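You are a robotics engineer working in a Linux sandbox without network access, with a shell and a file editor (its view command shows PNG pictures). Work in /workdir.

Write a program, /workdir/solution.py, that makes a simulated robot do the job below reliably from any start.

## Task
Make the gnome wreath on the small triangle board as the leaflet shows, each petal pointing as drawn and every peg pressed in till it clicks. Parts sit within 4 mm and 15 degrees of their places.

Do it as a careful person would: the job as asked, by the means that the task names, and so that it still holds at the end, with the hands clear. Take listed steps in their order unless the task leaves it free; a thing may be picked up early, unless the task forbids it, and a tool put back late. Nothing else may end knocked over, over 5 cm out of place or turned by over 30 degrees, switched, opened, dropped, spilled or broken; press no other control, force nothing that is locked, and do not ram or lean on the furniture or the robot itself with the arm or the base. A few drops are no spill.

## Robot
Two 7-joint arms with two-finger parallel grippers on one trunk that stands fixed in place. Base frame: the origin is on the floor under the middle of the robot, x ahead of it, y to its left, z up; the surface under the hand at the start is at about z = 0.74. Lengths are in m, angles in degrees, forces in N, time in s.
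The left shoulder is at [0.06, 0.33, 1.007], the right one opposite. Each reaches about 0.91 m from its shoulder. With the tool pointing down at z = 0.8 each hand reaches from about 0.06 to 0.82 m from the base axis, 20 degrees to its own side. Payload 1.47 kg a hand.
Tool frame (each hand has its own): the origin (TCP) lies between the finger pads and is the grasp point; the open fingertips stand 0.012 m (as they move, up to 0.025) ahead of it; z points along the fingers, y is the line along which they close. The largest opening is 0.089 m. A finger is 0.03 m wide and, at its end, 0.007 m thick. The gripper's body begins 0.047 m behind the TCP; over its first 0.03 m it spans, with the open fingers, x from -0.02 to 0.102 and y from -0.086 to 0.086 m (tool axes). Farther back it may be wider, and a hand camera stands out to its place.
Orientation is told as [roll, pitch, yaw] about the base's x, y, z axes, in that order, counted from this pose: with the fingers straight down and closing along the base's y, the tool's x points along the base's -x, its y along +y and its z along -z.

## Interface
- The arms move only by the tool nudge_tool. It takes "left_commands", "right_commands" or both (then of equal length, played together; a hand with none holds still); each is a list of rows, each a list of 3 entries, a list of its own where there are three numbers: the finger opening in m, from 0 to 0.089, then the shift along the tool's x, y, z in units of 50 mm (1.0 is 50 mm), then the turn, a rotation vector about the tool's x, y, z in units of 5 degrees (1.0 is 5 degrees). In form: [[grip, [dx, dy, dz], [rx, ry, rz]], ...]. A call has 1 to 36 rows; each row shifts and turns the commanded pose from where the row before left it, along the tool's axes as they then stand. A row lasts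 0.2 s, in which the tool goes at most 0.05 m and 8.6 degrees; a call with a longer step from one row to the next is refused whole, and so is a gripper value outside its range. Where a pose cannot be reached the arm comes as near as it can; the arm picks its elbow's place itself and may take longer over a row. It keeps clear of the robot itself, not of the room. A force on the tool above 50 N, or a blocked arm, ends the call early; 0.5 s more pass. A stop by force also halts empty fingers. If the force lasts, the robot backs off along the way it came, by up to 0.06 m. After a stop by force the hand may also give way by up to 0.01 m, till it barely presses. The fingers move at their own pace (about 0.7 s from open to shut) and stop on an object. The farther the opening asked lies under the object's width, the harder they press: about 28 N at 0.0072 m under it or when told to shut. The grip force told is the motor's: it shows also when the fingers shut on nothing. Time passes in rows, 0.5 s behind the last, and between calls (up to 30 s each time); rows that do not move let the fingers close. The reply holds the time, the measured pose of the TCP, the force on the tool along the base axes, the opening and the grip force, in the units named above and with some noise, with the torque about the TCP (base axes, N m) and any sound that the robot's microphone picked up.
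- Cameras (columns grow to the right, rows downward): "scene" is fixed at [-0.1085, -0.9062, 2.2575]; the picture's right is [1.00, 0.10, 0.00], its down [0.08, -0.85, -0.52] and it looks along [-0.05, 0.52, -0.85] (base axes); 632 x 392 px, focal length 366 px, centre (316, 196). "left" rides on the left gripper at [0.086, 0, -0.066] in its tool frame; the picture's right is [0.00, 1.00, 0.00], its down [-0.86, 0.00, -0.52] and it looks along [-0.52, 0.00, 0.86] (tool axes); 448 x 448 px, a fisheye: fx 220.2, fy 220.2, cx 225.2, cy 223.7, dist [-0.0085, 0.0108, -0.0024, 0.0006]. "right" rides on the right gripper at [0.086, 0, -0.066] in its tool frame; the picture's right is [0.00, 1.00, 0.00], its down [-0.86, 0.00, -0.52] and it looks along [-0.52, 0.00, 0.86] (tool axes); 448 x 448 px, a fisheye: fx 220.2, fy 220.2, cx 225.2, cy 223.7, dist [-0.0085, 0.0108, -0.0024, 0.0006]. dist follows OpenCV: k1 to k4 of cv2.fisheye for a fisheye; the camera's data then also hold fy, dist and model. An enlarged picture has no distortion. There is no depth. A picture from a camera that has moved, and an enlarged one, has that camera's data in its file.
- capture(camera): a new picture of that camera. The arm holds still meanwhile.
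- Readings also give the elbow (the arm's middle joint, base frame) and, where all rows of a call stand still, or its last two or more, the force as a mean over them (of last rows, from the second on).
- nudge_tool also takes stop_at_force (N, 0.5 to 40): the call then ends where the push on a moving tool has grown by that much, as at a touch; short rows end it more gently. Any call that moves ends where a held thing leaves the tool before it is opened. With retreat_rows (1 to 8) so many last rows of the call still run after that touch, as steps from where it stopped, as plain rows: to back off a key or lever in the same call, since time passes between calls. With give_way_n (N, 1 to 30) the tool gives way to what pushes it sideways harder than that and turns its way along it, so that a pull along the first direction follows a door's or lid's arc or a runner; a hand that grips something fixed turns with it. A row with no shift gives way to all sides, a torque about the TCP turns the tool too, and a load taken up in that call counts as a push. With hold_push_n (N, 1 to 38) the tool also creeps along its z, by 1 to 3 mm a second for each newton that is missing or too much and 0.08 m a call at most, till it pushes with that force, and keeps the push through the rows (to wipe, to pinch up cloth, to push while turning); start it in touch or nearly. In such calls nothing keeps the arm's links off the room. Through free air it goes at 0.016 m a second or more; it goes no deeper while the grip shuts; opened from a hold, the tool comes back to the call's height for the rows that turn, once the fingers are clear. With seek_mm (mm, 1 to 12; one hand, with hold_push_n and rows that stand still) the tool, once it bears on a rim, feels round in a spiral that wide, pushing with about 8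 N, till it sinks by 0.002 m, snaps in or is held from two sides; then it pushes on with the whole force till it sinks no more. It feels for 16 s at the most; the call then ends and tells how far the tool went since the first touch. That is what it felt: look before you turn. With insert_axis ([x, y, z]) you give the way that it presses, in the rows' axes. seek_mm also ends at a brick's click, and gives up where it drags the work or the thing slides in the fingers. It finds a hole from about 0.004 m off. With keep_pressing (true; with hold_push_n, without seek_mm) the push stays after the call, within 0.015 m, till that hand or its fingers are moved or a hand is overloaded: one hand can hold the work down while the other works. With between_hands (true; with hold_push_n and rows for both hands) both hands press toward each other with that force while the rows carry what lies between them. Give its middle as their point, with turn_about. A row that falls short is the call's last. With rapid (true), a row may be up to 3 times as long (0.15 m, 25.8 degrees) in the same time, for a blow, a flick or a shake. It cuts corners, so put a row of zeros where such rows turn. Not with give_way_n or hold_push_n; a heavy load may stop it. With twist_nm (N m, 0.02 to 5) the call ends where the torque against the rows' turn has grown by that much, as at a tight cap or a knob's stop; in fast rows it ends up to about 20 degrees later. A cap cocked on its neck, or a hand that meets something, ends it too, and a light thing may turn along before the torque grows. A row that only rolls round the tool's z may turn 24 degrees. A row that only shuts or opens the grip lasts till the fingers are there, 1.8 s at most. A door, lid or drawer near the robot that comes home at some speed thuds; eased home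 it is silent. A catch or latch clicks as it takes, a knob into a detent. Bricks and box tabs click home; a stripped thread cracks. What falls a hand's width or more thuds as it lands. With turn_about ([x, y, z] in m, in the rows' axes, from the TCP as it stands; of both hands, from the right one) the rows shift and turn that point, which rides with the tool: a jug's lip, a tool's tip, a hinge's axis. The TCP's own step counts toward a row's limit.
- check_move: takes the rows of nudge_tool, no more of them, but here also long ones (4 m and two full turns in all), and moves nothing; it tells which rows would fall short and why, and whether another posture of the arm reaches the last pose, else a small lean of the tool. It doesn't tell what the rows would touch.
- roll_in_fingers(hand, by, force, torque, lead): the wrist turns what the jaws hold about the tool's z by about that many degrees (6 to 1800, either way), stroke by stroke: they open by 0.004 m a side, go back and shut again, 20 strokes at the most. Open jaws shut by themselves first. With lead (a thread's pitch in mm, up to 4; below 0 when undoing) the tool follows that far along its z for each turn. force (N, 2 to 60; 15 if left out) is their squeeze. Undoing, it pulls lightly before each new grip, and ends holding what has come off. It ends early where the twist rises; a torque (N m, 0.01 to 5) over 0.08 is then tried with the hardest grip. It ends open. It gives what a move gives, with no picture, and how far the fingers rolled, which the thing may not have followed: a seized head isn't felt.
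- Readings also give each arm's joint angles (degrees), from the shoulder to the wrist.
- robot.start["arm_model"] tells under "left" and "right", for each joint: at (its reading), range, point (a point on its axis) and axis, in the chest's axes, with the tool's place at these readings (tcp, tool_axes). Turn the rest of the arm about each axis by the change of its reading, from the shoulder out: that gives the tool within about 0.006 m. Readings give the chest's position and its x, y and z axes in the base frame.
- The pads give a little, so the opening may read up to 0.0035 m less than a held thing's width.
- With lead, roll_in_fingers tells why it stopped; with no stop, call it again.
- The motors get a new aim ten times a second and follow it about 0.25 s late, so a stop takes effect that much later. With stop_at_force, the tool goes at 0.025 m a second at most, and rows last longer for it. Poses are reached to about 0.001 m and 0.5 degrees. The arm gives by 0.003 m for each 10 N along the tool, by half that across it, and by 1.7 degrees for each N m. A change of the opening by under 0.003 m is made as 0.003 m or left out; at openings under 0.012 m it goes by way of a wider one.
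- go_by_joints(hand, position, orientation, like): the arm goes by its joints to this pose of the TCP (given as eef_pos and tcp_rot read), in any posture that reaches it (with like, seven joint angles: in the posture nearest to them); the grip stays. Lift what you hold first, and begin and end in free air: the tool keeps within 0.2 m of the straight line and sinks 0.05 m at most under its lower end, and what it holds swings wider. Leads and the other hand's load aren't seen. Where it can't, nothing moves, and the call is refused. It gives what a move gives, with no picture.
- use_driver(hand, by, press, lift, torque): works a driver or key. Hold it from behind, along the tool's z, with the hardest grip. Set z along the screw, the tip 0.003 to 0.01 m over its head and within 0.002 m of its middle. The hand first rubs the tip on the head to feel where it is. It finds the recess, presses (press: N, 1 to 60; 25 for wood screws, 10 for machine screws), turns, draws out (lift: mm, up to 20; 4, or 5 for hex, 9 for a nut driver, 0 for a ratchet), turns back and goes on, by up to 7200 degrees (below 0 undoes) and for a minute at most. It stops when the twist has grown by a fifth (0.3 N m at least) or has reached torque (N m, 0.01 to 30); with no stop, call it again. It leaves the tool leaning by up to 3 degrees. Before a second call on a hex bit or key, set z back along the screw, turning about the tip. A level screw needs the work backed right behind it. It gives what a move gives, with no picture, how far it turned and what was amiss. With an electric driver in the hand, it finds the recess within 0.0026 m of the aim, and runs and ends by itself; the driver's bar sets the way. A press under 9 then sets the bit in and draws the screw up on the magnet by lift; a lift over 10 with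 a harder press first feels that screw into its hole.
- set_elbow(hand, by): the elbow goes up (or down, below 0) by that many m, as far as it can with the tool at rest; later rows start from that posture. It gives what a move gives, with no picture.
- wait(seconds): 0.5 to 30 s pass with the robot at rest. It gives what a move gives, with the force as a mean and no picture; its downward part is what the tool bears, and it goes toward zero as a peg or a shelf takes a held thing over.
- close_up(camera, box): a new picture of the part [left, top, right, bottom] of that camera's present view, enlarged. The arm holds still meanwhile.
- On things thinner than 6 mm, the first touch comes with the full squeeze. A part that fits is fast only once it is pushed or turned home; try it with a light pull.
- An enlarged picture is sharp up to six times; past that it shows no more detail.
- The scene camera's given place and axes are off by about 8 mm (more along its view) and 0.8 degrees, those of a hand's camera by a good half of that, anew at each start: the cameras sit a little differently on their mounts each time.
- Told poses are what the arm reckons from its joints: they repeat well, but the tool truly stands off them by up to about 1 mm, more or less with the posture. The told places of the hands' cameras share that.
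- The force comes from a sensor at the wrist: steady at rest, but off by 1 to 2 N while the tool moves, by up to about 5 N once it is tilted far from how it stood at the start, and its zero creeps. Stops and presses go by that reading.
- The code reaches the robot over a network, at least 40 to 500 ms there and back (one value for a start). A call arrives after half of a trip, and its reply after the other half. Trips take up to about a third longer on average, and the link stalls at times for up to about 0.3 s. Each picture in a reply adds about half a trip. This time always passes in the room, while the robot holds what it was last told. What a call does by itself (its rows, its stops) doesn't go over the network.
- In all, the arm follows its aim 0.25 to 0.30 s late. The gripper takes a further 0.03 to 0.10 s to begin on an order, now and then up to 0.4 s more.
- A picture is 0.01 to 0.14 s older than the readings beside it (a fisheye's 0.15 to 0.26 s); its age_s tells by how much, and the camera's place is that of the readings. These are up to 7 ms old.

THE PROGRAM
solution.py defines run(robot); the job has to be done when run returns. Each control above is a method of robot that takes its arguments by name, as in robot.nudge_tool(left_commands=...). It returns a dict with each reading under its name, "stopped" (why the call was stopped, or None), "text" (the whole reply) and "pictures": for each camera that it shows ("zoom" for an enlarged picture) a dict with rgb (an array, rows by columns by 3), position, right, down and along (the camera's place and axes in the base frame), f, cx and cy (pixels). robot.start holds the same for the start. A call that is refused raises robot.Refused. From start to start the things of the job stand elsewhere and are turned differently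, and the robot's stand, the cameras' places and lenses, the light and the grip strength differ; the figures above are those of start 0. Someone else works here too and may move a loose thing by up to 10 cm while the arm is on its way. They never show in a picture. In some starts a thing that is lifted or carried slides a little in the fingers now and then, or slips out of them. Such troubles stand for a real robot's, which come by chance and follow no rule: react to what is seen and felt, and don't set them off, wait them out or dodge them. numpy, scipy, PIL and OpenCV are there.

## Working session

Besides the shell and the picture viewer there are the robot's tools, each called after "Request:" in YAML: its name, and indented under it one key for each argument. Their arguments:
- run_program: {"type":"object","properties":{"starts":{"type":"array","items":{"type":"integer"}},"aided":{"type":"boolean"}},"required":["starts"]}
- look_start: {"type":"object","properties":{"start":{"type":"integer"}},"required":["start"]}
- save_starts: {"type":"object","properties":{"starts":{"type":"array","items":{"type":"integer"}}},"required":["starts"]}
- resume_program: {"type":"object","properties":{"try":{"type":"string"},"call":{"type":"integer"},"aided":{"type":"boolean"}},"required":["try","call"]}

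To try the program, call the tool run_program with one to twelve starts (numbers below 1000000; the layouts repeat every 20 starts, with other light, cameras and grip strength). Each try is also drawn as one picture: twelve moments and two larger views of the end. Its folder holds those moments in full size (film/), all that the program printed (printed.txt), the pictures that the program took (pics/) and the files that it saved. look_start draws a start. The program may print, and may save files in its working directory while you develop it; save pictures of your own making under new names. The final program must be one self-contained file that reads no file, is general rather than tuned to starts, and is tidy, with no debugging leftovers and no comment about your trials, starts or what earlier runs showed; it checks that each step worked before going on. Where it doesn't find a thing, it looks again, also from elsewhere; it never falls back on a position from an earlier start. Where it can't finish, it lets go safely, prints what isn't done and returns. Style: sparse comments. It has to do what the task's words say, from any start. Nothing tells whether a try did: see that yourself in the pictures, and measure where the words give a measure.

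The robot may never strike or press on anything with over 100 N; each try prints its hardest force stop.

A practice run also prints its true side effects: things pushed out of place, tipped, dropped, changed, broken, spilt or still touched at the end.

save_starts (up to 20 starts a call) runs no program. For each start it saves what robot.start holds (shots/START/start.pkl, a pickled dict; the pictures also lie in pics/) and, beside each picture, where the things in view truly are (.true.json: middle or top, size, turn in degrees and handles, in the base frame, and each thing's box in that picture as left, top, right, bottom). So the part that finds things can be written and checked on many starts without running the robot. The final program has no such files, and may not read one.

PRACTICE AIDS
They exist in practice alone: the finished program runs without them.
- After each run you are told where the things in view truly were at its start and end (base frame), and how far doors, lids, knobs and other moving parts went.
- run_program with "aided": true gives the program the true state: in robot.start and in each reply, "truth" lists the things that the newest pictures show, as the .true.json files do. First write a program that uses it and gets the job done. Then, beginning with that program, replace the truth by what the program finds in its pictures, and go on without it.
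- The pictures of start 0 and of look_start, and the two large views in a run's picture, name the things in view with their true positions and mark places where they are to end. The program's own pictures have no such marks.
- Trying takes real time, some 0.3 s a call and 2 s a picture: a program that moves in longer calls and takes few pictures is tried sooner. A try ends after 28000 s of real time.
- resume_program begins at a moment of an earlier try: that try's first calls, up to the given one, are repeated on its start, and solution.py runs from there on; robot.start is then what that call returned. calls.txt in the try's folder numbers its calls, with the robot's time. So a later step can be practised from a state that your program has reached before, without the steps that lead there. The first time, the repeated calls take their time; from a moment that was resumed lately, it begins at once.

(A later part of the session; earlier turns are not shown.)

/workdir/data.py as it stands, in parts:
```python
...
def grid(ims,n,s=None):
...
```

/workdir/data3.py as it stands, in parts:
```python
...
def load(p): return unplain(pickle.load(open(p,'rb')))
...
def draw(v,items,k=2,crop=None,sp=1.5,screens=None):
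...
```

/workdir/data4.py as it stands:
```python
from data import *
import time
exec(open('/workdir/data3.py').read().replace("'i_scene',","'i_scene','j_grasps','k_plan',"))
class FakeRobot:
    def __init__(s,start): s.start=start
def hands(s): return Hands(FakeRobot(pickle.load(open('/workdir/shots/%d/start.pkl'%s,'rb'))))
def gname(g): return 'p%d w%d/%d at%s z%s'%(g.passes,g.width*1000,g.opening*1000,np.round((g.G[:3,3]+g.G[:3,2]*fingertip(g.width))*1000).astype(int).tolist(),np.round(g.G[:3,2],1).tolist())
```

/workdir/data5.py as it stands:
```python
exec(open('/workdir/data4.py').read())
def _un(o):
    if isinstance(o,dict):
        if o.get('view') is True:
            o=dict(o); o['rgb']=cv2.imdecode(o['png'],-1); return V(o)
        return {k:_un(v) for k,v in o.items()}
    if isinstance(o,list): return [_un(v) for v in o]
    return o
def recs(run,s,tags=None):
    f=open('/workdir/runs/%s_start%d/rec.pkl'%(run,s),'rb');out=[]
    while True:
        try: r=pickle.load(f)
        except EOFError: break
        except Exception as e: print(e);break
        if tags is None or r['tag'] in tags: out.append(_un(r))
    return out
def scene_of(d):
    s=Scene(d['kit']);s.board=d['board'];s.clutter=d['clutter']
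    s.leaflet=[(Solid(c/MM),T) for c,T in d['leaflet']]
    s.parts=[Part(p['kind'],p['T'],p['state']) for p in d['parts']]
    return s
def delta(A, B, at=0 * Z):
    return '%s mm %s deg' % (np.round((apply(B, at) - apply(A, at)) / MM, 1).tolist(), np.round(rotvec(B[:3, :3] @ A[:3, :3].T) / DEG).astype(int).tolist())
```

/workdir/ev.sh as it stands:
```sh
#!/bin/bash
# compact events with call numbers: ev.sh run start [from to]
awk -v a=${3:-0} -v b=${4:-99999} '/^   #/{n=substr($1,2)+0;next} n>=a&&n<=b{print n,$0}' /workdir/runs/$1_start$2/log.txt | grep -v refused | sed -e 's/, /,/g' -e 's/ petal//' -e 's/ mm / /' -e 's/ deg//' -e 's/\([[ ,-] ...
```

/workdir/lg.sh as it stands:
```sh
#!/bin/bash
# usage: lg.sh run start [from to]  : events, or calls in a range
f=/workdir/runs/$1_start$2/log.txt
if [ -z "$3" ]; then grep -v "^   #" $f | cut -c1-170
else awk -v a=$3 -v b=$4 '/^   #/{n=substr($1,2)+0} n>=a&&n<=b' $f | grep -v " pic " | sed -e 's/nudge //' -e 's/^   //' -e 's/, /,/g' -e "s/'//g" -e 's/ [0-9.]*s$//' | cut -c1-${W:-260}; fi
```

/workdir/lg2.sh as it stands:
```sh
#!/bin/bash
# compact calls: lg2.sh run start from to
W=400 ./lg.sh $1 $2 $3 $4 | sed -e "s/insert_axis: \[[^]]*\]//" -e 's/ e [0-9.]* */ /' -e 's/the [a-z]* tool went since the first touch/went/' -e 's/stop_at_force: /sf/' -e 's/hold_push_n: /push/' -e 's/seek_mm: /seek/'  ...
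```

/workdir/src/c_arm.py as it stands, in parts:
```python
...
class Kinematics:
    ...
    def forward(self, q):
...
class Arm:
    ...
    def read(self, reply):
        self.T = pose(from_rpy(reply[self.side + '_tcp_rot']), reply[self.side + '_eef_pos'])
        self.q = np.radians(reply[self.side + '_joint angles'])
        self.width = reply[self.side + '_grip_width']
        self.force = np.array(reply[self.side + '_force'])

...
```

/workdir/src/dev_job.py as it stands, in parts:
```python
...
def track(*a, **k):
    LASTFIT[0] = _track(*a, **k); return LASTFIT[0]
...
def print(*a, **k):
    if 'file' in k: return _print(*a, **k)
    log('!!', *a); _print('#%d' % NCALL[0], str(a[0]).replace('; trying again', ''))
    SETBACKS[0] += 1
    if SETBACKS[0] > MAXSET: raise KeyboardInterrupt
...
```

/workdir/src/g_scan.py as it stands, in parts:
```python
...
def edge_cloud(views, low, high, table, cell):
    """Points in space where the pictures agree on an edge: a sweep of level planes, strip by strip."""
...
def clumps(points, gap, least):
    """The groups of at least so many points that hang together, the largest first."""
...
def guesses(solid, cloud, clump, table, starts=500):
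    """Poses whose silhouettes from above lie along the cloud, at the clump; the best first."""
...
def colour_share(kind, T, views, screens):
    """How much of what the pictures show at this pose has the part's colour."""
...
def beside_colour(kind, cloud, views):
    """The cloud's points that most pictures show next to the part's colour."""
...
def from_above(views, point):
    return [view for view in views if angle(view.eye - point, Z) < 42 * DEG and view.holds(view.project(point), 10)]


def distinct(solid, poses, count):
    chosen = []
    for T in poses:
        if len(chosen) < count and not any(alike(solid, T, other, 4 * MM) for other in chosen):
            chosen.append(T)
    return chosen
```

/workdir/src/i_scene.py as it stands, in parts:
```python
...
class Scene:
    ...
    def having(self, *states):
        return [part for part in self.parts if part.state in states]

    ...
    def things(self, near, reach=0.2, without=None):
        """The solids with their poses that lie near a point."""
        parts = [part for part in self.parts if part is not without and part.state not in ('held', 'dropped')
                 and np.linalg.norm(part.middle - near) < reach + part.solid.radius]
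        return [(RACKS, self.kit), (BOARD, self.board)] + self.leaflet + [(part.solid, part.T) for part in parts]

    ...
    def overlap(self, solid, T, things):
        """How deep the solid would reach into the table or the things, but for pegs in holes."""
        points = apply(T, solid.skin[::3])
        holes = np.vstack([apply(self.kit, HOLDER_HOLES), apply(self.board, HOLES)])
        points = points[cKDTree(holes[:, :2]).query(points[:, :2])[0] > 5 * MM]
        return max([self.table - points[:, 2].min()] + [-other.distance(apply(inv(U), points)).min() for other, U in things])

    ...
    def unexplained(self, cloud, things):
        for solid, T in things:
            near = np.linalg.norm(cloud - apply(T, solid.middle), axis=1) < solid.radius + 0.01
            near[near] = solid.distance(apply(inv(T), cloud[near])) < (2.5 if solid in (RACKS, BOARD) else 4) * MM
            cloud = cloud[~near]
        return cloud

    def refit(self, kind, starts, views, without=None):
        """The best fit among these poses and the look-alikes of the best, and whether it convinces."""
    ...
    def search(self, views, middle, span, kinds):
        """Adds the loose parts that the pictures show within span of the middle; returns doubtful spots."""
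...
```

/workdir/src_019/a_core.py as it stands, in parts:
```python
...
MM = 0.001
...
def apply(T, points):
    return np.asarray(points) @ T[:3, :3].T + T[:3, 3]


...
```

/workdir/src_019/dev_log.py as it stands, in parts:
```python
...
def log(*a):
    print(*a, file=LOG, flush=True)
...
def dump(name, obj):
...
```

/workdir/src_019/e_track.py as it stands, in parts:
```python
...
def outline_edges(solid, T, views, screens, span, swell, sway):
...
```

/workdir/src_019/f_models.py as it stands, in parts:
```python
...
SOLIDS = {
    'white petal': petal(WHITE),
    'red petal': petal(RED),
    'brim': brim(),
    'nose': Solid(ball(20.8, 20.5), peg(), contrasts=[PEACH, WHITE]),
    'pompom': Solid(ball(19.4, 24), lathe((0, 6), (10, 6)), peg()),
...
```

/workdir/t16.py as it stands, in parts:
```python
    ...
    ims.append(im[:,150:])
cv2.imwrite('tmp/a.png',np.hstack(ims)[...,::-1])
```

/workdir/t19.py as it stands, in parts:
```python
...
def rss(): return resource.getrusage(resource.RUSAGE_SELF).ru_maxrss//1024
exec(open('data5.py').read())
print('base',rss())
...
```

```bash
cd /workdir; for s in 24 26 28 30 32 33 39; do n=$(grep -m1 -o '^#[0-9]*' runs/024_start$s/printed.txt | tr -d '#'); echo "== $s $n"; Q=1 C=150 ./lg2.sh 024 $s $((n-2)) $n | grep -v refused | tail -3; done
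```

```text
== 24 343
INSPECT 0.64 w14.3 [1.6,-.1,-1.2] mm [0,-1,0] deg
PRESS right tilt 0 goal [ 0.3685 -.0962  0.7913]
#343 786.1 r 17  [.3589,-.5403,1.0498] [.0,.1,-90.0] F [.9,.4,-.8] w.0143 q [113,25,-154,124,10,78,-135] 
== 26 347
INSPECT 0.59 w12.9 [.5,-.1,-1.5] mm [0,0,0] deg
PRESS right tilt 0 goal [ 0.4699 -.1429  0.791 ]
#347 800.9 r 16  [.3588,-.5393,1.0508] [.1,-.1,-90.1] F [-1.0,-.5,-.1] w.0129 q [-135,50,126,122,-38,93,-87] 
== 28 464
#462 957.2 l 6 {sf12} [.3358,.218,.8473] [.2,-.3,57.6] F [-.3,-.9,-.5] w.0248 q [-89,57,111,155,-58,69,-55] 
#463 959.0 l 6  [.3355,.2178,.8973] [.1,-.3,57.6] F [-.5,-.9,-.7] w.0248 q [-90,60,120,152,-50,76,-57] 
#464 961.5 l 9  [.3588,.5406,1.0491] [-.2,.1,90.1] F [-.1,-1.2,-.8] w.0248 q [-119,68,127,119,-50,107,-75] 
== 30 536
SETDOWN left nose
SETDOWN left nose
SETDOWN left nose
== 32 549
HANDOVER from right p0 w17/33 at[-5,0,6] z[.0,.0,-1.0] tilts 50 50
HANDOVER from right p0 w17/33 at[-5,0,6] z[.0,.0,-1.0] tilts 50 50
HANDOVER from right p0 w17/33 at[-5,0,6] z[.0,.0,-1.0] tilts 50 50
== 33 204
HANDOVER from right p1 w11/27 at[48,-10,33] z[-.2,-1.0,-.1] tilts 45 45
HANDOVER from right p1 w11/27 at[48,-10,33] z[-.2,-1.0,-.1] tilts 45 45
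HANDOVER from right p1 w11/27 at[48,-10,33] z[-.2,-1.0,-.1] tilts 45 45
== 39 148
INSPECT 0.57 w12.9 [-.3,.0,.9] mm [0,0,0] deg
PRESS left tilt 0 goal [ 0.5413 -.193   0.7943]
#148 290.0 l 16  [.3611,.5393,1.0485] [.1,-.1,89.8] F [-.1,.0,-.1] w.0129 q [-131,53,126,121,-41,95,-85] 
```

```bash
cd /workdir; Q=1 C=150 ./lg2.sh 024 39 118 148 | grep -v refused | grep -v ' pic'
```

```text
#118 202.8 r 3  [.4363,-.2431,.7869] [8.0,-6.9,158.5] F [.1,-.2,.4] w.0042 q [3,10,10,136,-6,43,40] 
#119 204.8 r 6 {sf12} [.437,-.243,.8119] [8.0,-6.8,158.5] F [.0,-.4,.1] w.0042 q [3,6,10,135,-5,47,38] 
#120 206.8 r 6 {sf12} [.4363,-.2432,.837] [8.0,-6.8,158.5] F [.3,-.3,.0] w.0042 q [3,3,10,134,-4,52,38] 
#121 208.7 r 6  [.4364,-.2431,.8875] [8.0,-6.8,158.5] F [.2,.0,.4] w.0042 q [3,-2,10,131,-2,60,36] 
#122 211.9 r 12  [.5612,.0174,.8659] [-55.0,4.3,-177.3] F [.3,.7,.5] w.0042 q [0,29,25,110,67,42,-38] 
#123 215.5 l 14  [.5581,.1818,.9014] [.0,59.8,89.9] F [-1.7,-2.2,-1.0] w.0889 q [-13,20,9,115,62,69,-132] 
#125 218.6 r 10  [.56,.0173,.8656] [-31.4,47.6,-129.3] F [.2,.2,.4] w.0042 q [-5,30,31,110,64,40,-96] 
#127 221.7 r 10  [.5602,.0166,.866] [39.4,42.4,-39.4] F [.0,.0,.1] w.0042 q [-11,32,38,111,60,36,-155] 
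#129 226.0 l 12  [.3609,.5399,1.0491] [.2,.1,90.0] F [-.6,.3,-.2] w.0889 q [-31,-21,-2,124,-1,77,-123] 
INSPECT 0.58 w4.2 [-.6,-.5,-2.3] mm [0,0,0] deg
HANDOVER from right p0 w17/33 at[-5,0,6] z[.0,.0,-1.0] tilts 50 50
#130 235.0 r 23  [.5399,.0168,.8673] [-49.4,12.9,162.6] F [.1,.4,.0] w.0042 q [-1,22,39,120,105,10,-60] 
#131 243.8 l 36  [.5175,.1767,.9902] [-33.3,-35.2,-12.9] F [-1.8,-1.6,-.1] w.0331 q [-41,-17,44,136,72,53,113] 
#132 245.2 l 3  [.5302,.1465,.9862] [-46.7,-23.9,7.3] F [-2.0,-1.6,.4] w.0331 q [-42,-13,49,135,79,49,130] 
#133 247.2 l 6  [.5782,.0575,.9034] [-46.6,-24.0,7.2] F [-2.0,-1.5,.0] w.0331 q [-29,21,56,124,78,14,123] 
#134 249.6 l 8 {sf8} [.5941,.031,.879] [-46.7,-24.0,7.3] F [-2.0,-1.6,-.1] w.0331 q [-23,31,55,118,77,7,120] 
#135 251.3 l 3  [.5941,.0311,.8787] [-45.5,-24.3,6.9] F [-.6,-1.8,-.4] w.0167 q [-21,30,54,118,75,6,122] 
#136 252.9 r 3  [.54,.0169,.8667] [-49.5,12.7,162.6] F [-.1,.4,.3] w.022 q [-1,22,39,120,104,11,-60] 
#137 254.2 r 3  [.5175,-.0247,.9044] [-49.5,12.8,162.4] F [.1,.5,.0] w.022 q [-8,8,40,130,97,19,-48] 
#138 256.0 r 4  [.4813,-.0923,.9676] [-49.5,12.8,162.4] F [-.1,.4,-.3] w.022 q [-13,-15,33,143,85,37,-33] 
#139 260.6 r 19  [.3594,-.5404,1.05] [.0,.2,-90.1] F [-.3,.4,.2] w.022 q [-31,-22,-3,125,-1,77,-124] 
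#140 267.0 l 28  [.5596,.0164,.8643] [55.1,4.0,176.9] F [-1.3,-2.7,-.6] w.0129 q [-41,54,68,118,12,23,-7] 
#141 270.8 r 15  [.5606,-.148,.9009] [.1,59.8,-90.0] F [.0,.8,.1] w.0889 q [-12,20,13,116,64,65,-131] 
#143 273.9 l 10  [.5596,.0169,.8639] [31.1,48.2,129.0] F [-1.4,-2.1,-.8] w.0129 q [-45,64,72,118,-11,23,-50] 
#145 277.0 l 10  [.5601,.0172,.8644] [-39.4,42.2,39.5] F [-1.3,-2.0,-1.1] w.0129 q [-48,74,76,116,-34,27,-93] 
#147 280.9 r 13  [.3595,-.5402,1.0494] [.3,.3,-90.2] F [.0,.7,.2] w.0889 q [-31,-22,-3,125,0,76,-124] 
INSPECT 0.57 w12.9 [-.3,.0,.9] mm [0,0,0] deg
PRESS left tilt 0 goal [ 0.5413 -.193   0.7943]
#148 290.0 l 16  [.3611,.5393,1.0485] [.1,-.1,89.8] F [-.1,.0,-.1] w.0129 q [-131,53,126,121,-41,95,-85] 
```

```bash
cd /workdir; python3 -c "
import pickle;s=pickle.load(open('shots/0/start.pkl','rb'));print(s['arm_model']['left']['range'])"; cp solution.py sol_024.py; cat > solution.py <<'EOF'
def run(robot):
    def show(tag, r):
        print(tag, r.get('t'), [int(v) for v in r['left_joint angles']], r['left_elbow'], r['left_eef_pos'], r['left_grip_width'], r.get('stopped'))
    def attempt(tag, f, **k):
        try:
            r = f(**k); show(tag, r); return r
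        except robot.Refused as e:
            print(tag, 'refused', str(e)[:90])
    r = robot.start; show('start', r)
    for k in range(2):
        attempt('elbow', robot.set_elbow, hand='left', by=0.3)
    attempt('gbj', robot.go_by_joints, hand='left', position=[0.36, 0.54, 1.05], orientation=[0, 0, 90], like=[-35, -22, 0, 124, 0, 78, -125])
    attempt('gbj2', robot.go_by_joints, hand='left', position=[0.55, 0.45, 1.1], orientation=[0, 0, 90], like=[15, 5, 0, 100, 0, 78, -80])
    attempt('gbj', robot.go_by_joints, hand='left', position=[0.36, 0.54, 1.05], orientation=[0, 0, 90], like=[-35, -22, 0, 124, 0, 78, -125])
EOF
```

```text
[[-175.0, 175.0], [-116.0, 118.0], [-175.0, 175.0], [-3.0, 181.0], [-175.0, 175.0], [-95.0, 178.0], [-175.0, 175.0]]
```

Request:
resume_program:
  try: "024_start39"
  call: 147

```text
start 39: the program ran to its end; ended at 292 s after 5 calls; force stops 0; side effects: gn white0 is still touched; picture: runs/025_start39/film.png
truly, at the start (base frame, m): white peg petal middle [0.445, -0.259, 0.768], turned -178.0 degrees; white peg petal middle [0.459, -0.35, 0.782], turned -90.0 degrees; white peg petal middle [0.513, -0.35, 0.782], turned -90.0 degrees; white peg petal middle [0.567, -0.35, 0.782], turned -90.0 degrees; white peg petal middle [0.628, -0.251, 0.768], turned -167.0 degrees; white peg petal middle [0.716, -0.368, 0.76], turned 66.0 degrees; white peg petal middle [0.432, -0.457, 0.782], turned -90.0 degrees; white peg petal middle [0.486, -0.457, 0.782], turned -90.0 degrees; white peg petal middle [0.54, -0.457, 0.782], turned -90.0 degrees; white peg petal middle [0.594, -0.457, 0.782], turned -90.0 degrees; white peg petal middle [0.648, -0.457, 0.782], turned -90.0 degrees; red peg petal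 middle [0.42, 0.32, 0.782], turned -90.0 degrees; red peg petal middle [0.48, 0.32, 0.782], turned -90.0 degrees; red peg petal middle [0.54, 0.32, 0.782], turned -90.0 degrees; red peg petal middle [0.6, 0.32, 0.782], turned -90.0 degrees; red peg petal middle [0.674, 0.305, 0.771], turned 166.0 degrees
truly, at the end (base frame, m): white peg petal middle [0.362, 0.498, 1.037], turned -90.0 degrees; white peg petal middle [0.459, -0.35, 0.782], turned -90.0 degrees; white peg petal middle [0.513, -0.35, 0.782], turned -90.0 degrees; white peg petal middle [0.567, -0.35, 0.782], turned -90.0 degrees; white peg petal middle [0.628, -0.251, 0.768], turned -167.0 degrees; white peg petal middle [0.716, -0.368, 0.76], turned 66.0 degrees; white peg petal middle [0.432, -0.457, 0.782], turned -90.0 degrees; white peg petal middle [0.486, -0.457, 0.782], turned -90.0 degrees; white peg petal middle [0.54, -0.457, 0.782], turned -90.0 degrees; white peg petal middle [0.594, -0.457, 0.782], turned -90.0 degrees; white peg petal middle [0.648, -0.457, 0.782], turned -90.0 degrees; red peg petal middle [0.42, 0.32, 0.782], turned -90.0 degrees; red peg petal middle [0.48, 0.32, 0.782], turned -90.0 degrees; red peg petal middle [0.54, 0.32, 0.782], turned -90.0 degrees; red peg petal middle [0.6, 0.32, 0.782], turned -90.0 degrees; red peg petal middle [0.674, 0.305, 0.771], turned 166.0 degrees
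start 280.9 [-48, 74, 76, 116, -34, 27, -93] [0.2888, 0.5089, 1.072] [0.5603, 0.0173, 0.8644] 0.0129 None
elbow 283.5 [-5, 28, 26, 112, 65, 44, -159] [0.2419, 0.325, 1.242] [0.5607, 0.0174, 0.8649] 0.0129 None
elbow 284.6 [-6, 28, 26, 113, 65, 44, -159] [0.2419, 0.325, 1.242] [0.5603, 0.0174, 0.8641] 0.0129 None
gbj 286.8 [-31, -21, -3, 124, -1, 77, -124] [0.0059, 0.3011, 1.2979] [0.359, 0.5405, 1.051] 0.0129 None
gbj2 289.3 [-14, 5, 0, 88, 0, 86, -103] [0.1381, 0.3502, 1.2939] [0.5489, 0.4508, 1.1002] 0.0129 None
gbj 291.7 [-32, -21, -2, 124, 0, 77, -124] [0.008, 0.3001, 1.2991] [0.3608, 0.54, 1.0499] 0.0129 None
```

Request:
resume_program:
  try: "024_start39"
  call: 148

```text
start 39: the program ran to its end; ended at 293 s after 5 calls; force stops 0; side effects: gn white0 is still touched; picture: runs/026_start39/film.png
truly, at the start (base frame, m): white peg petal middle [0.445, -0.259, 0.768], turned -178.0 degrees; white peg petal middle [0.459, -0.35, 0.782], turned -90.0 degrees; white peg petal middle [0.513, -0.35, 0.782], turned -90.0 degrees; white peg petal middle [0.567, -0.35, 0.782], turned -90.0 degrees; white peg petal middle [0.628, -0.251, 0.768], turned -167.0 degrees; white peg petal middle [0.716, -0.368, 0.76], turned 66.0 degrees; white peg petal middle [0.432, -0.457, 0.782], turned -90.0 degrees; white peg petal middle [0.486, -0.457, 0.782], turned -90.0 degrees; white peg petal middle [0.54, -0.457, 0.782], turned -90.0 degrees; white peg petal middle [0.594, -0.457, 0.782], turned -90.0 degrees; white peg petal middle [0.648, -0.457, 0.782], turned -90.0 degrees; red peg petal middle [0.42, 0.32, 0.782], turned -90.0 degrees; red peg petal middle [0.48, 0.32, 0.782], turned -90.0 degrees; red peg petal middle [0.54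, 0.32, 0.782], turned -90.0 degrees; red peg petal middle [0.6, 0.32, 0.782], turned -90.0 degrees; red peg petal middle [0.674, 0.305, 0.771], turned 166.0 degrees
truly, at the end (base frame, m): white peg petal middle [0.363, 0.498, 1.036], turned -90.0 degrees; white peg petal middle [0.459, -0.35, 0.782], turned -90.0 degrees; white peg petal middle [0.513, -0.35, 0.782], turned -90.0 degrees; white peg petal middle [0.567, -0.35, 0.782], turned -90.0 degrees; white peg petal middle [0.628, -0.251, 0.768], turned -167.0 degrees; white peg petal middle [0.716, -0.368, 0.76], turned 66.0 degrees; white peg petal middle [0.432, -0.457, 0.782], turned -90.0 degrees; white peg petal middle [0.486, -0.457, 0.782], turned -90.0 degrees; white peg petal middle [0.54, -0.457, 0.782], turned -90.0 degrees; white peg petal middle [0.594, -0.457, 0.782], turned -90.0 degrees; white peg petal middle [0.648, -0.457, 0.782], turned -90.0 degrees; red peg petal middle [0.42, 0.32, 0.782], turned -90.0 degrees; red peg petal middle [0.48, 0.32, 0.782], turned -90.0 degrees; red peg petal middle [0.54, 0.32, 0.782], turned -90.0 degrees; red peg petal middle [0.6, 0.32, 0.782], turned -90.0 degrees; red peg petal middle [0.674, 0.305, 0.771], turned 166.0 degrees
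start 290.0 [-131, 53, 126, 121, -41, 95, -85] [-0.0532, 0.5209, 1.205] [0.3611, 0.5393, 1.0489] 0.0129 None
elbow 291.5 [-164, 29, 140, 124, -18, 80, -107] [-0.0381, 0.391, 1.281] [0.3617, 0.5394, 1.0489] 0.0129 None
elbow 292.6 [-171, 27, 145, 124, -15, 79, -110] [-0.032, 0.3748, 1.2868] [0.3616, 0.5398, 1.0492] 0.0129 None
gbj refused it found no way there; nothing moved
gbj2 refused it found no way there; nothing moved
gbj refused it found no way there; nothing moved
```

```bash
cd /workdir; cat > solution.py <<'EOF'
def run(robot):
    def show(tag, r):
        print(tag, r.get('t'), [int(v) for v in r['left_joint angles']], r['left_elbow'], r['left_eef_pos'], r.get('stopped'))
    def attempt(tag, f, **k):
        try:
            r = f(**k); show(tag, r); return r
        except robot.Refused as e:
            print(tag, 'refused', str(e)[:90])
    like = [-35, -22, 0, 124, 0, 78, -125]
    attempt('elbow', robot.set_elbow, hand='left', by=0.3)
    # yaw 90: tool x = -y, tool y = -x
    attempt('rows', robot.nudge_tool, left_commands=[[0, [0.1/8/.05, -0.16/8/.05, -0.03/8/.05], [0, 0, 0]]] * 8)
    attempt('elbow', robot.set_elbow, hand='left', by=0.3)
    r = attempt('elbow', robot.set_elbow, hand='left', by=0.3)
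    attempt('gbj here', robot.go_by_joints, hand='left', position=r['left_eef_pos'], orientation=[0, 0, 90], like=[-14, 0, 0, 100, 0, 80, -103])
    attempt('gbj rest', robot.go_by_joints, hand='left', position=[0.36, 0.54, 1.05], orientation=[0, 0, 90], like=like)
EOF
```

```text
(no output)
```

Request:
resume_program:
  try: "024_start39"
  call: 148

```text
start 39: the program ran to its end; ended at 300 s after 6 calls; force stops 0; side effects: gn white0 is still touched; picture: runs/027_start39/film.png
truly, at the start (base frame, m): white peg petal middle [0.445, -0.259, 0.768], turned -178.0 degrees; white peg petal middle [0.459, -0.35, 0.782], turned -90.0 degrees; white peg petal middle [0.513, -0.35, 0.782], turned -90.0 degrees; white peg petal middle [0.567, -0.35, 0.782], turned -90.0 degrees; white peg petal middle [0.628, -0.251, 0.768], turned -167.0 degrees; white peg petal middle [0.716, -0.368, 0.76], turned 66.0 degrees; white peg petal middle [0.432, -0.457, 0.782], turned -90.0 degrees; white peg petal middle [0.486, -0.457, 0.782], turned -90.0 degrees; white peg petal middle [0.54, -0.457, 0.782], turned -90.0 degrees; white peg petal middle [0.594, -0.457, 0.782], turned -90.0 degrees; white peg petal middle [0.648, -0.457, 0.782], turned -90.0 degrees; red peg petal middle [0.42, 0.32, 0.782], turned -90.0 degrees; red peg petal middle [0.48, 0.32, 0.782], turned -90.0 degrees; red peg petal middle [0.54, 0.32, 0.782], turned -90.0 degrees; red peg petal middle [0.6, 0.32, 0.782], turned -90.0 degrees; red peg petal middle [0.674, 0.305, 0.771], turned 166.0 degrees
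truly, at the end (base frame, m): white peg petal middle [0.521, 0.399, 1.066], turned -90.0 degrees; white peg petal middle [0.459, -0.35, 0.782], turned -90.0 degrees; white peg petal middle [0.513, -0.35, 0.782], turned -90.0 degrees; white peg petal middle [0.567, -0.35, 0.782], turned -90.0 degrees; white peg petal middle [0.628, -0.251, 0.768], turned -167.0 degrees; white peg petal middle [0.716, -0.368, 0.76], turned 66.0 degrees; white peg petal middle [0.432, -0.457, 0.782], turned -90.0 degrees; white peg petal middle [0.486, -0.457, 0.782], turned -90.0 degrees; white peg petal middle [0.54, -0.457, 0.782], turned -90.0 degrees; white peg petal middle [0.594, -0.457, 0.782], turned -90.0 degrees; white peg petal middle [0.648, -0.457, 0.782], turned -90.0 degrees; red peg petal middle [0.42, 0.32, 0.782], turned -90.0 degrees; red peg petal middle [0.48, 0.32, 0.782], turned -90.0 degrees; red peg petal middle [0.54, 0.32, 0.782], turned -90.0 degrees; red peg petal middle [0.6, 0.32, 0.782], turned -90.0 degrees; red peg petal middle [0.674, 0.305, 0.771], turned 166.0 degrees
elbow 291.5 [-164, 29, 140, 124, -18, 80, -107] [-0.0381, 0.391, 1.281] [0.3617, 0.5394, 1.0489] None
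rows 294.6 [-135, 1, 122, 99, -1, 81, -102] [0.1039, 0.348, 1.301] [0.5204, 0.4407, 1.0798] None
elbow 295.6 [-135, 1, 122, 99, -1, 81, -102] [0.1039, 0.348, 1.301] [0.5204, 0.4403, 1.0796] None
elbow 296.7 [-135, 1, 122, 99, -1, 81, -102] [0.1039, 0.348, 1.301] [0.5204, 0.4404, 1.0797] None
gbj here 300.1 [-176, 1, 163, 99, 0, 81, -103] [0.1049, 0.3431, 1.3009] [0.5199, 0.4404, 1.0796] None
gbj rest refused it found no way there; nothing moved
```

```bash
cd /workdir; cat > gj.py <<'EOF'
import re,glob,sys
for d in sorted(sum([glob.glob('runs/%s_start*'%r) for r in sys.argv[1:]],[])):
    last={};out=[]
    for l in open(d+'/log.txt'):
        m=re.match(r'   #(\d+) \S+ (\S+) ([lr]) .* w (\S+) q \[([^\]]*)\]',l)
        if not m: continue
        q=eval(m[5]);
        if m[2]=='go_by' and abs(last[m[3]][2])>85: out.append('w%.0f %s->%s'%(float(m[4])*1000,list(last[m[3]][:3]),list(q[:3])))
        last[m[3]]=q
    if out: print(d[5:],len(out),' | '.join(out[:3]).replace(', ',','))
EOF
python3 gj.py 019 024
```

```text
019_start22 17 w89 [-141,45,128]->[-32,-21,-1] | w89 [114,24,-155]->[-32,-22,-2] | w89 [114,24,-155]->[-32,-22,-1]
019_start23 1 w89 [-143,43,129]->[-32,-22,-1]
019_start31 9 w89 [114,25,-155]->[-32,-21,-2] | w89 [-143,42,129]->[-32,-21,-2] | w89 [-151,37,132]->[-32,-22,-1]
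019_start35 1 w28 [-123,62,126]->[-32,-21,-1]
024_start30 1 w58 [113,24,-154]->[-32,-22,-2]
024_start38 1 w34 [112,25,-153]->[-32,-22,-1]
```

```bash
cd /workdir; cat > gj2.py <<'EOF'
import re,glob,sys
exec(open('data5.py').read())
K=hands(0).left.kin
def sw(q): return abs(K.forward(np.radians(q))[2][3][2])
fl=[];big=[];n=0;N=0
for d in sorted(sum([glob.glob('runs/%s_start*'%r) for r in sys.argv[1:]],[])):
    last={}
    for l in open(d+'/log.txt'):
        m=re.match(r'   #(\d+) \S+ (\S+) ([lr]) (\d+) .*?(\[[^\]]*\]) (\[[^\]]*\]) F .* w (\S+) q \[([^\]]*)\]',l)
        if not m: continue
        q=eval(m[8]);s=sw(q);p=last.get(m[3]);last[m[3]]=(q,s,m[5],m[6])
        if not p: continue
        N+=1;n+=s>.4>p[1]
        if abs(q[2])>90>abs(p[0][2]): fl.append((p[1],d[5:],m[1],p[0][:3],q[:3],np.round(eval(p[2]),2).tolist(),np.round(eval(m[5]),2).tolist()))
print(N,n,len(fl),np.round(sorted(f[0] for f in fl),2))
for f in sorted(fl)[:6]: print(str(f[1:]).replace(', ',','))
EOF
export OMP_NUM_THREADS=1 OPENBLAS_NUM_THREADS=1; python3 gj2.py 019 024
```

```text
8020 167 48 [0.   0.01 0.01 0.02 0.15 0.27 0.32 0.34 0.35 0.36 0.38 0.4  0.41 0.43
 0.44 0.49 0.51 0.51 0.51 0.53 0.53 0.56 0.6  0.6  0.61 0.61 0.63 0.64
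 0.65 0.68 0.69 0.72 0.72 0.73 0.73 0.74 0.78 0.78 0.78 0.78 0.78 0.78
 0.79 0.79 0.8  0.82 0.89 0.93]
('019_start22','1068',(-27,0,12),(-95,52,97),[0.5,0.45,0.91],[0.5,0.45,0.91])
('019_start22','984',(-20,4,9),(-88,48,93),[0.52,0.42,0.91],[0.52,0.42,0.91])
('024_start38','634',(-28,1,49),(-95,46,96),[0.46,-0.18,0.85],[0.5,-0.43,0.91])
('019_start22','802',(-29,4,18),(-88,45,92),[0.52,0.42,0.91],[0.52,0.42,0.91])
('019_start22','1286',(-89,9,78),(-154,35,134),[0.51,0.43,0.91],[0.36,0.54,1.05])
('019_start31','1036',(-84,17,70),(-154,35,134),[0.52,0.48,0.91],[0.36,0.54,1.05])
```

```bash
cd /workdir; ./ev.sh 024 29 790 935 | head -30; echo; ./ev.sh 024 38 100 800 | grep -v 'LAST\|BOARD\|FILL' | cut -c1-105 | head -90
```

```text
835 STOCK 1 20 [] [ .3896 -.0582 .7618] []
835 BOARD .67 [,,] [0,0,0]
835 !! the board isn't where it was
843 INS .73 w19.7 [-.2,2,.2] [-2,-1,0]
843 PRESS left t2 goal [.389 .1225 .7998]
928 STOCK 1 20 [] [ .3896 -.0582 .7618] []
928 BOARD .68 [,,] [0,0,0]
928 !! the board isn't where it was

101 STOCK 14 20 [] [ .3901 -.1032 .7621] [('white',[.42,.4,.77]),('white petal',[.5,.36,.77]),('red petal
112 EXAMINE white [ .44 -.32 .753] True [-,-.3,-.9] [0,-1,0]
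112 PICK white loose [ .44 -.32 .753] right p0 w17/33 at[-5,0,6] z[,,-1] t31 skew 16
128 INS .50 w12.9 [-.9,-.5,-3.1] [3,-5,1]
128 PRESS right t5 goal [ .4348 -.2314 .7908]
133 !! the white slipped out
145 LOOKFOR white [ .435 -.231 .76 ] 1
145 EXAMINE white [ .435 -.231 .76 ] False [,,] [0,0,0]
156 EXAMINE white [ .343 -.306 .767] True [.3,-.3,-1.5] [-1,-1,0]
156 PICK white loose [ .343 -.306 .767] right p1 w11/27 at[48,-10,33] z[-.2,-1,-.1] t8
164 SETDOWN right white
180 EXAMINE white [ .442 -.254 .758] True [-.1,-,-.4] [0,0,0]
180 PICK white loose [ .442 -.254 .758] right p0 w17/33 at[-2,0,6] z[.3,,-.9] t23
197 INS .55 w14.7 [3.3,-,-1.3] [0,-1,0]
197 PRESS right t19 goal [ .4341 -.2298 .7923]
219 EXAMINE white [ .629 -.534 .76 ] True [.1,2,-2.3] [-7,-9,1]
219 PICK white loose [ .629 -.534 .76 ] right p1 w11/27 at[48,-10,33] z[-.2,-1,-.1] t11
235 INS .54 w3.9 [-3,-.3,-1.7] [0,-4,0]
235 HO right p0 w17/33 at[-5,0,6] z[,,-1] t51 51
249 !! the white slipped out
261 LOOKFOR white [.472 .03 .76 ] 1
261 EXAMINE white [.472 .03 .76 ] False [,,] [0,0,0]
261 PICK white racked [ .363 -.402 .782] right p0 w17/33 at[-5,0,6] z[,,-1] t0
279 INS .54 w14.4 [1.3,-.1,-2] [0,0,-1]
279 PRESS right t0 goal [ .3895 -.2471 .7914]
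287 PICK white racked [ .39 -.509 .782] right p0 w17/33 at[-5,0,6] z[,,-1] t0
303 INS .54 w13.5 [1.3,.3,-1.8] [0,0,0]
303 PRESS right t0 goal [ .3465 -.2339 .7911]
312 PICK white racked [ .336 -.509 .782] right p0 w17/33 at[-5,0,6] z[,,-1] t0
328 INS .54 w14.1 [1.5,,-2.3] [0,0,0]
328 PRESS right t0 goal [ .4791 -.2215 .79 ]
329 !! the white slipped out
340 LOOKFOR white [ .465 -.131 .76 ] 0
424 STOCK 11 19 ['white'] [ .3894 -.1049 .7621] [('white petal',[.42,-.1,.78]),('white petal',[.42,-.1,.7
424 EXAMINE white [ .465 -.131 .76 ] False [,,] [0,0,0]
424 PICK white racked [ .309 -.402 .782] right p0 w17/33 at[-5,0,6] z[,,-1] t0
441 INS .55 w14.4 [1.4,-.1,-2.3] [0,2,0]
441 PRESS right t1 goal [ .4785 -.2217 .7905]
458 EXAMINE white [ .587 -.039 .748] True [.8,-.2,-1.4] [0,0,0]
458 PICK white racked [ .282 -.509 .782] right p0 w17/33 at[-5,0,6] z[,,-1] t0
476 INS .55 w14.1 [.4,-.1,-2.3] [0,0,-1]
476 PRESS right t0 goal [ .3029 -.2227 .7906]
486 PICK white racked [ .255 -.402 .782] right p0 w17/33 at[-5,0,6] z[,,-1] t0
504 INS .54 w14.4 [-1.1,-.1,-.4] [0,-1,0]
504 PRESS right t0 goal [ .4124 -.1946 .7922]
512 PICK white loose [ .587 -.039 .748] right p0 w17/26 at[-5,0,6] z[,,-1] t36 skew 16
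516 !! the right hand met something on its way in
517 PICK white racked [ .444 -.509 .782] right p0 w17/26 at[-5,0,6] z[,,-1] t0
533 INS .54 w12.9 [-,.2,-1.9] [0,3,0]
533 PRESS right t3 goal [ .3676 -.1925 .7905]
553 EXAMINE white [ .499 -.428 .753] True [-.8,-.3,-1.6] [-4,2,-1]
553 PICK white loose [ .499 -.428 .753] right p0 w17/33 at[-5,0,6] z[,,-1] t31 skew 16
560 !! the right hand met something on its way in
572 EXAMINE white [ .581 -.467 .756] True [-.3,-.3,-1] [0,1,1]
572 PICK white loose [ .581 -.467 .756] right p2 w17/33 at[-5,0,10] z[-.7,,.7] t29
589 INS .49 w12.9 [-.2,.3,-3.1] [0,-1,0]
589 HO right p1 w11/27 at[48,10,33] z[-.2,1,-.1] t43 43
606 INS .65 w3.9 [,.4,-1.9] [0,0,0]
606 HO left p0 w17/33 at[-5,0,6] z[,,-1] t50 50
626 INS .53 w12.9 [.2,-.1,.6] [0,0,0]
626 PRESS right t0 goal [ .4566 -.1808 .7934]
644 EXAMINE white [ .499 -.428 .752] True [.5,-,-.4] [0,0,0]
644 PICK white loose [ .499 -.428 .752] right p0 w17/33 at[-2,0,6] z[.3,,-.9] t26
649 !! the right hand met something on its way in
661 EXAMINE white [ .588 -.039 .747] True [5,-.8,-.1] [1,6,5]
661 PICK white loose [ .588 -.039 .747] left p0 w17/33 at[-5,0,6] z[,,-1] t33 skew 16
679 INS .72 w12.9 [1.2,.1,-3.5] [0,3,0]
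679 PRESS left t2 goal [ .3242 -.1797 .7922]
687 PICK brim racked [.446 .168 .775] left p0 w31/47 at[0,0,11] z[,,-1] t0
703 INS .68 w19.2 [.3,,-.2] [0,0,0]
703 PRESS left t0 goal [ .3896 -.1057 .7968]
708 !! the brim didn't find its hole
717 INS .64 w32.1 [3.3,-.1,-1.5] [0,12,0]
717 PRESS left t12 goal [ .3932 -.1061 .7952]
722 !! the brim didn't find its hole
731 INS .56 w32.1 [3.7,.1,-2] [0,12,0]
731 PRESS left t24 goal [ .3965 -.1061 .7933]
737 !! the brim didn't find its hole
746 INS .58 w32.1 [-1.6,-.1,-.5] [0,12,0]
746 PRESS left t36 goal [ .4034 -.1061 .7898]
751 !! the brim didn't find its hole
760 INS .61 w32.1 [-6.8,-18.6,-12.9] [56,9,-51]
760 HO left p0 w31/47 at[-35,0,11] z[,,-1] t48 48
768 !! the fingers didn't close on the brim as meant
776 INS .60 w32.1 [.5,.2,4.4] [0,-2,0]
776 HO left p0 w31/47 at[-35,0,11] z[,,-1] t40 40
784 !! the fingers didn't close on the brim as meant
792 INS .61 w32.1 [-.3,.2,.3] [0,0,0]
792 HO left p0 w31/47 at[-32,0,11] z[.4,,-.9] t49 49
800 !! the fingers didn't close on the brim as meant
```

```bash
cd /workdir; cat > t20.py <<'EOF'
exec(open('data5.py').read())
r=[r for r in recs('024',38,['lookfor']) if r['call']==340][0];sc=scene_of(r['scene']);views=r['views']
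spot=r['spot'];solid=SOLIDS['white petal']
cloud=edge_cloud(views,spot[:2]-.14,spot[:2]+.14,sc.table,1.25*MM);cloud=cloud[cloud[:,2]>sc.table+2.5*MM]
un=sc.unexplained(cloud,sc.things(spot,1));col=beside_colour('white petal',un,views)
cl=clumps(col,7*MM,30);print([len(c) for c in cl],[c.mean(0).round(3) for c in cl[:3]])
c=cl[0];nearby=col[cKDTree(c).query(col)[0]<solid.radius]
starts=distinct(solid,guesses(solid,nearby,c,sc.table),8);vs=from_above(views,c.mean(0))
fit,sure=sc.refit('white petal',starts,vs);th=sc.things(c.mean(0),.12)
print(len(vs),apply(fit.T,solid.middle),fit.score,sure,colour_share('white petal',fit.T,vs,th),sc.overlap(solid,fit.T,th))
ims=[draw(v,[(solid,fit.T)],2,crop=.075) for v in views]
im=show(un,spot[:2]-.14,spot[:2]+.14,sc.table);ims.append(im)
cv2.imwrite('tmp/a.png',grid(ims,3,330)[...,::-1])
EOF
export OMP_NUM_THREADS=1 OPENBLAS_NUM_THREADS=1; timeout 500 python3 t20.py
```

```text
[240, 75, 68, 52, 38] [array([ 0.58 , -0.157,  0.75 ]), array([ 0.417, -0.116,  0.769]), array([ 0.33 , -0.032,  0.756])]
4 [ 0.57478925 -0.10647753  0.75747118] 0.18725218632918006 False 0.9934747145187602 0.004972279
```

View /workdir/tmp/a.png

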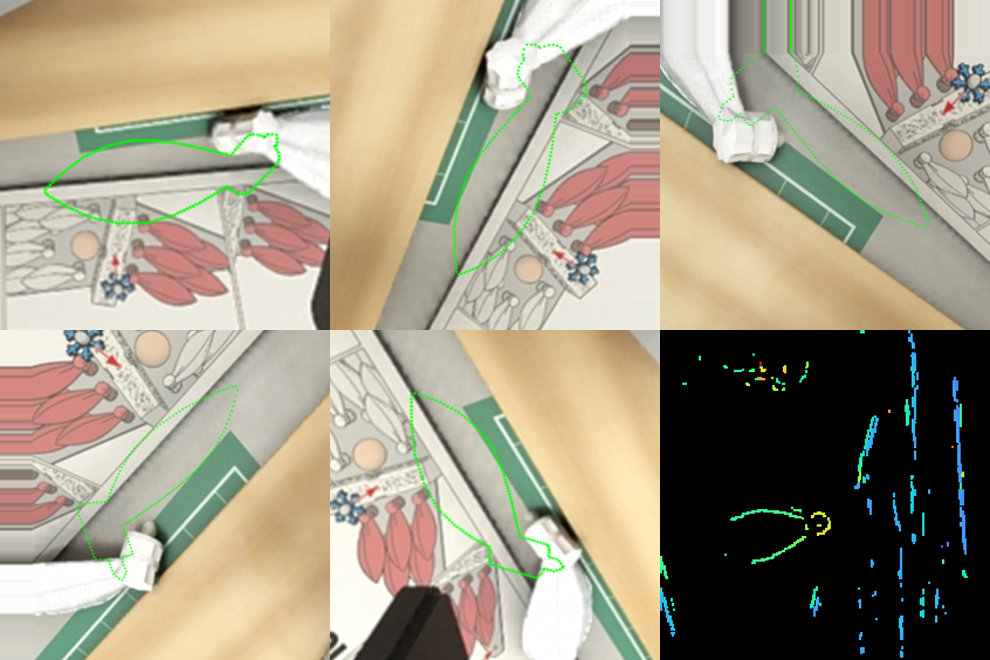

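```bash
cd /workdir; cat > t20.py <<'EOF'
exec(open('data5.py').read())
r=[r for r in recs('024',38,['lookfor']) if r['call']==340][0];sc=scene_of(r['scene']);views=r['views']
spot=r['spot'];solid=SOLIDS['white petal']
cloud=edge_cloud(views,spot[:2]-.14,spot[:2]+.14,sc.table,1.25*MM);cloud=cloud[cloud[:,2]>sc.table+2.5*MM]
un=sc.unexplained(cloud,sc.things(spot,1));col=beside_colour('white petal',un,views)
cl=clumps(col,7*MM,30);ims=[]
for c in cl:
    if np.linalg.norm(c.mean(0)[:2]-[.44,-.093])>.06: continue
    nearby=col[cKDTree(c).query(col)[0]<solid.radius]
    starts=distinct(solid,guesses(solid,nearby,c,sc.table),8);vs=from_above(views,c.mean(0))
    fit,sure=sc.refit('white petal',starts,vs);th=sc.things(c.mean(0),.12)
    print(len(c),len(vs),apply(fit.T,solid.middle),fit.score,sure,colour_share('white petal',fit.T,vs,th),sc.overlap(solid,fit.T,th))
    ims+=[draw(v,[(solid,fit.T)],2,crop=.075) for v in views]
cv2.imwrite('tmp/a.png',grid(ims[:10],5,260)[...,::-1])
EOF
export OMP_NUM_THREADS=1 OPENBLAS_NUM_THREADS=1; timeout 500 python3 t20.py
```

```text
75 5 [ 0.4180898  -0.09933683  0.77765986] 0.3798383053561613 False 0.9988518943742825 0.00039895996
52 5 [ 0.41807901 -0.09933689  0.77765073] 0.3803050927229859 False 0.9988518943742825 0.00040097558
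38 5 [ 0.41808673 -0.0993407   0.77766081] 0.3799503907353555 False 0.9988518943742825 0.00040044106
```

View /workdir/tmp/a.png

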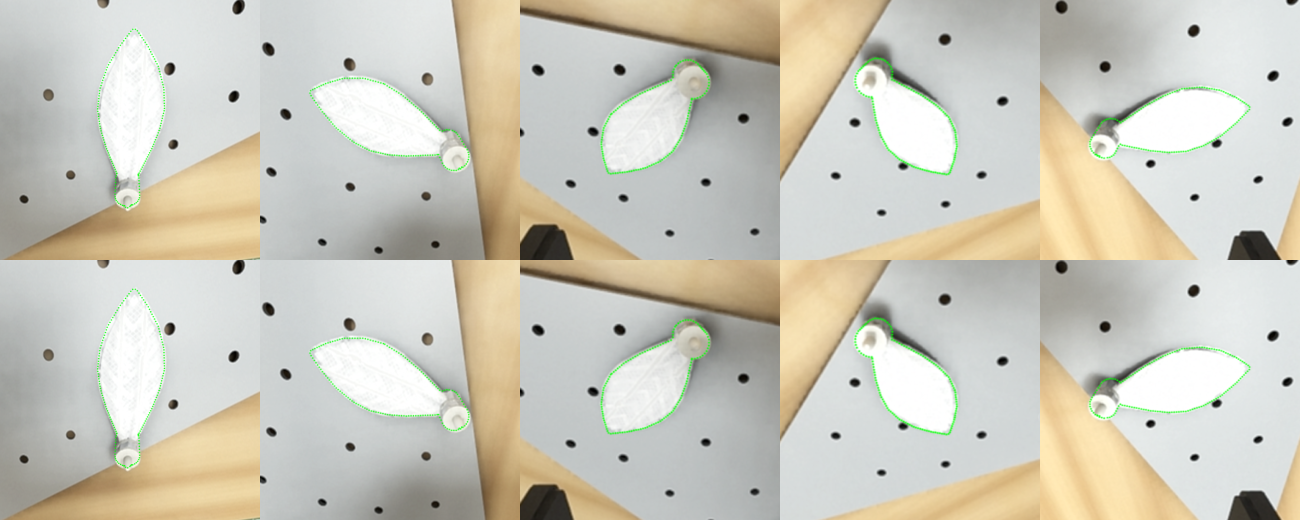

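```bash
cd /workdir; cat > t21.py <<'EOF'
import sys
exec(open('data5.py').read())
out=[]
def feats(kind,T,views,things):
    so=SOLIDS[kind]
    fit=track(so,T,views,things,(2,1.5))
    rows=[]
    for v in views:
        best=None
        for sw in (0,.3*MM,.6*MM,-.3*MM):
            e=outline_edges(so,fit.T,[v],things,1.5*MM,sw,0)
            m=(e[4]*np.exp(-(e[3]/MM)**2)).sum()
            if best is None or m>best[0]: best=m,e
        rows.append(np.c_[best[1][3],best[1][4]])
    return fit.score,np.vstack(rows),colour_share(kind,fit.T,views,things)
for run,s in [('019',s) for s in (22,27,31,35)]+[('024',s) for s in (21,24,26,28,29,30,32,33,38,39)][int(sys.argv[1])::2] if sys.argv[1]=='0' else [('024',s) for s in (24,28,30,33,39)]+[('019',s) for s in (20,23,25)]:
    n=0
    for r in recs(run,s,['stock','lookfor','examine']):
        sc=scene_of(r['scene']);views=r['views']
        if r['tag']=='examine':
            p=r['part']
            me=[q for q in sc.parts if np.allclose(q.T,p['T'])]
            if me and p['kind']=='white petal' and p['state']=='loose': out.append(('true',run,s,r['call'],'ring',me[0].middle,*feats(p['kind'],p['T'],views,sc.things(me[0].middle,.12,me[0]))))
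            continue
        n+=1
        if n>5: continue
        if r['tag']=='stock':
            for p in sc.having('loose'):
                if p.kind=='white petal' and len(from_above(views,p.middle))>2: out.append(('true',run,s,r['call'],'stock',p.middle,*feats(p.kind,p.T,from_above(views,p.middle),sc.things(p.middle,.12,p))))
            m,sp=apply(sc.kit,[.07,0,0]),np.array([.29,.56])
        else: m,sp=r['spot'],np.array([.12,.12])
        old=sc.refit;got=[]
        def refit(kind,starts,vs,without=None):
            fit,sure=old(kind,starts,vs,without);got.append((fit,vs));return fit,False
        sc.refit=refit;sc.search(views,m,sp,['white petal'])
        for fit,vs in got:
            mid=apply(fit.T,SOLIDS['white petal'].middle)
            if fit.score>.2 and len(from_above(views,mid))>2: out.append(('false',run,s,r['call'],r['tag'],mid,*feats('white petal',fit.T,vs,sc.things(mid,.12)),sc.overlap(SOLIDS['white petal'],fit.T,sc.things(mid,.12))))
pickle.dump(out,open('tmp/tf%s.pkl'%sys.argv[1],'wb'))
EOF
export OMP_NUM_THREADS=1 OPENBLAS_NUM_THREADS=1; (timeout 570 python3 t21.py 0 & timeout 570 python3 t21.py 1; wait); ls -la tmp/tf*
```

```text
-rw-r--r-- 1 agent agent 2329659 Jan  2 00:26 tmp/tf0.pkl
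-rw-r--r-- 1 agent agent  969707 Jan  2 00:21 tmp/tf1.pkl
```

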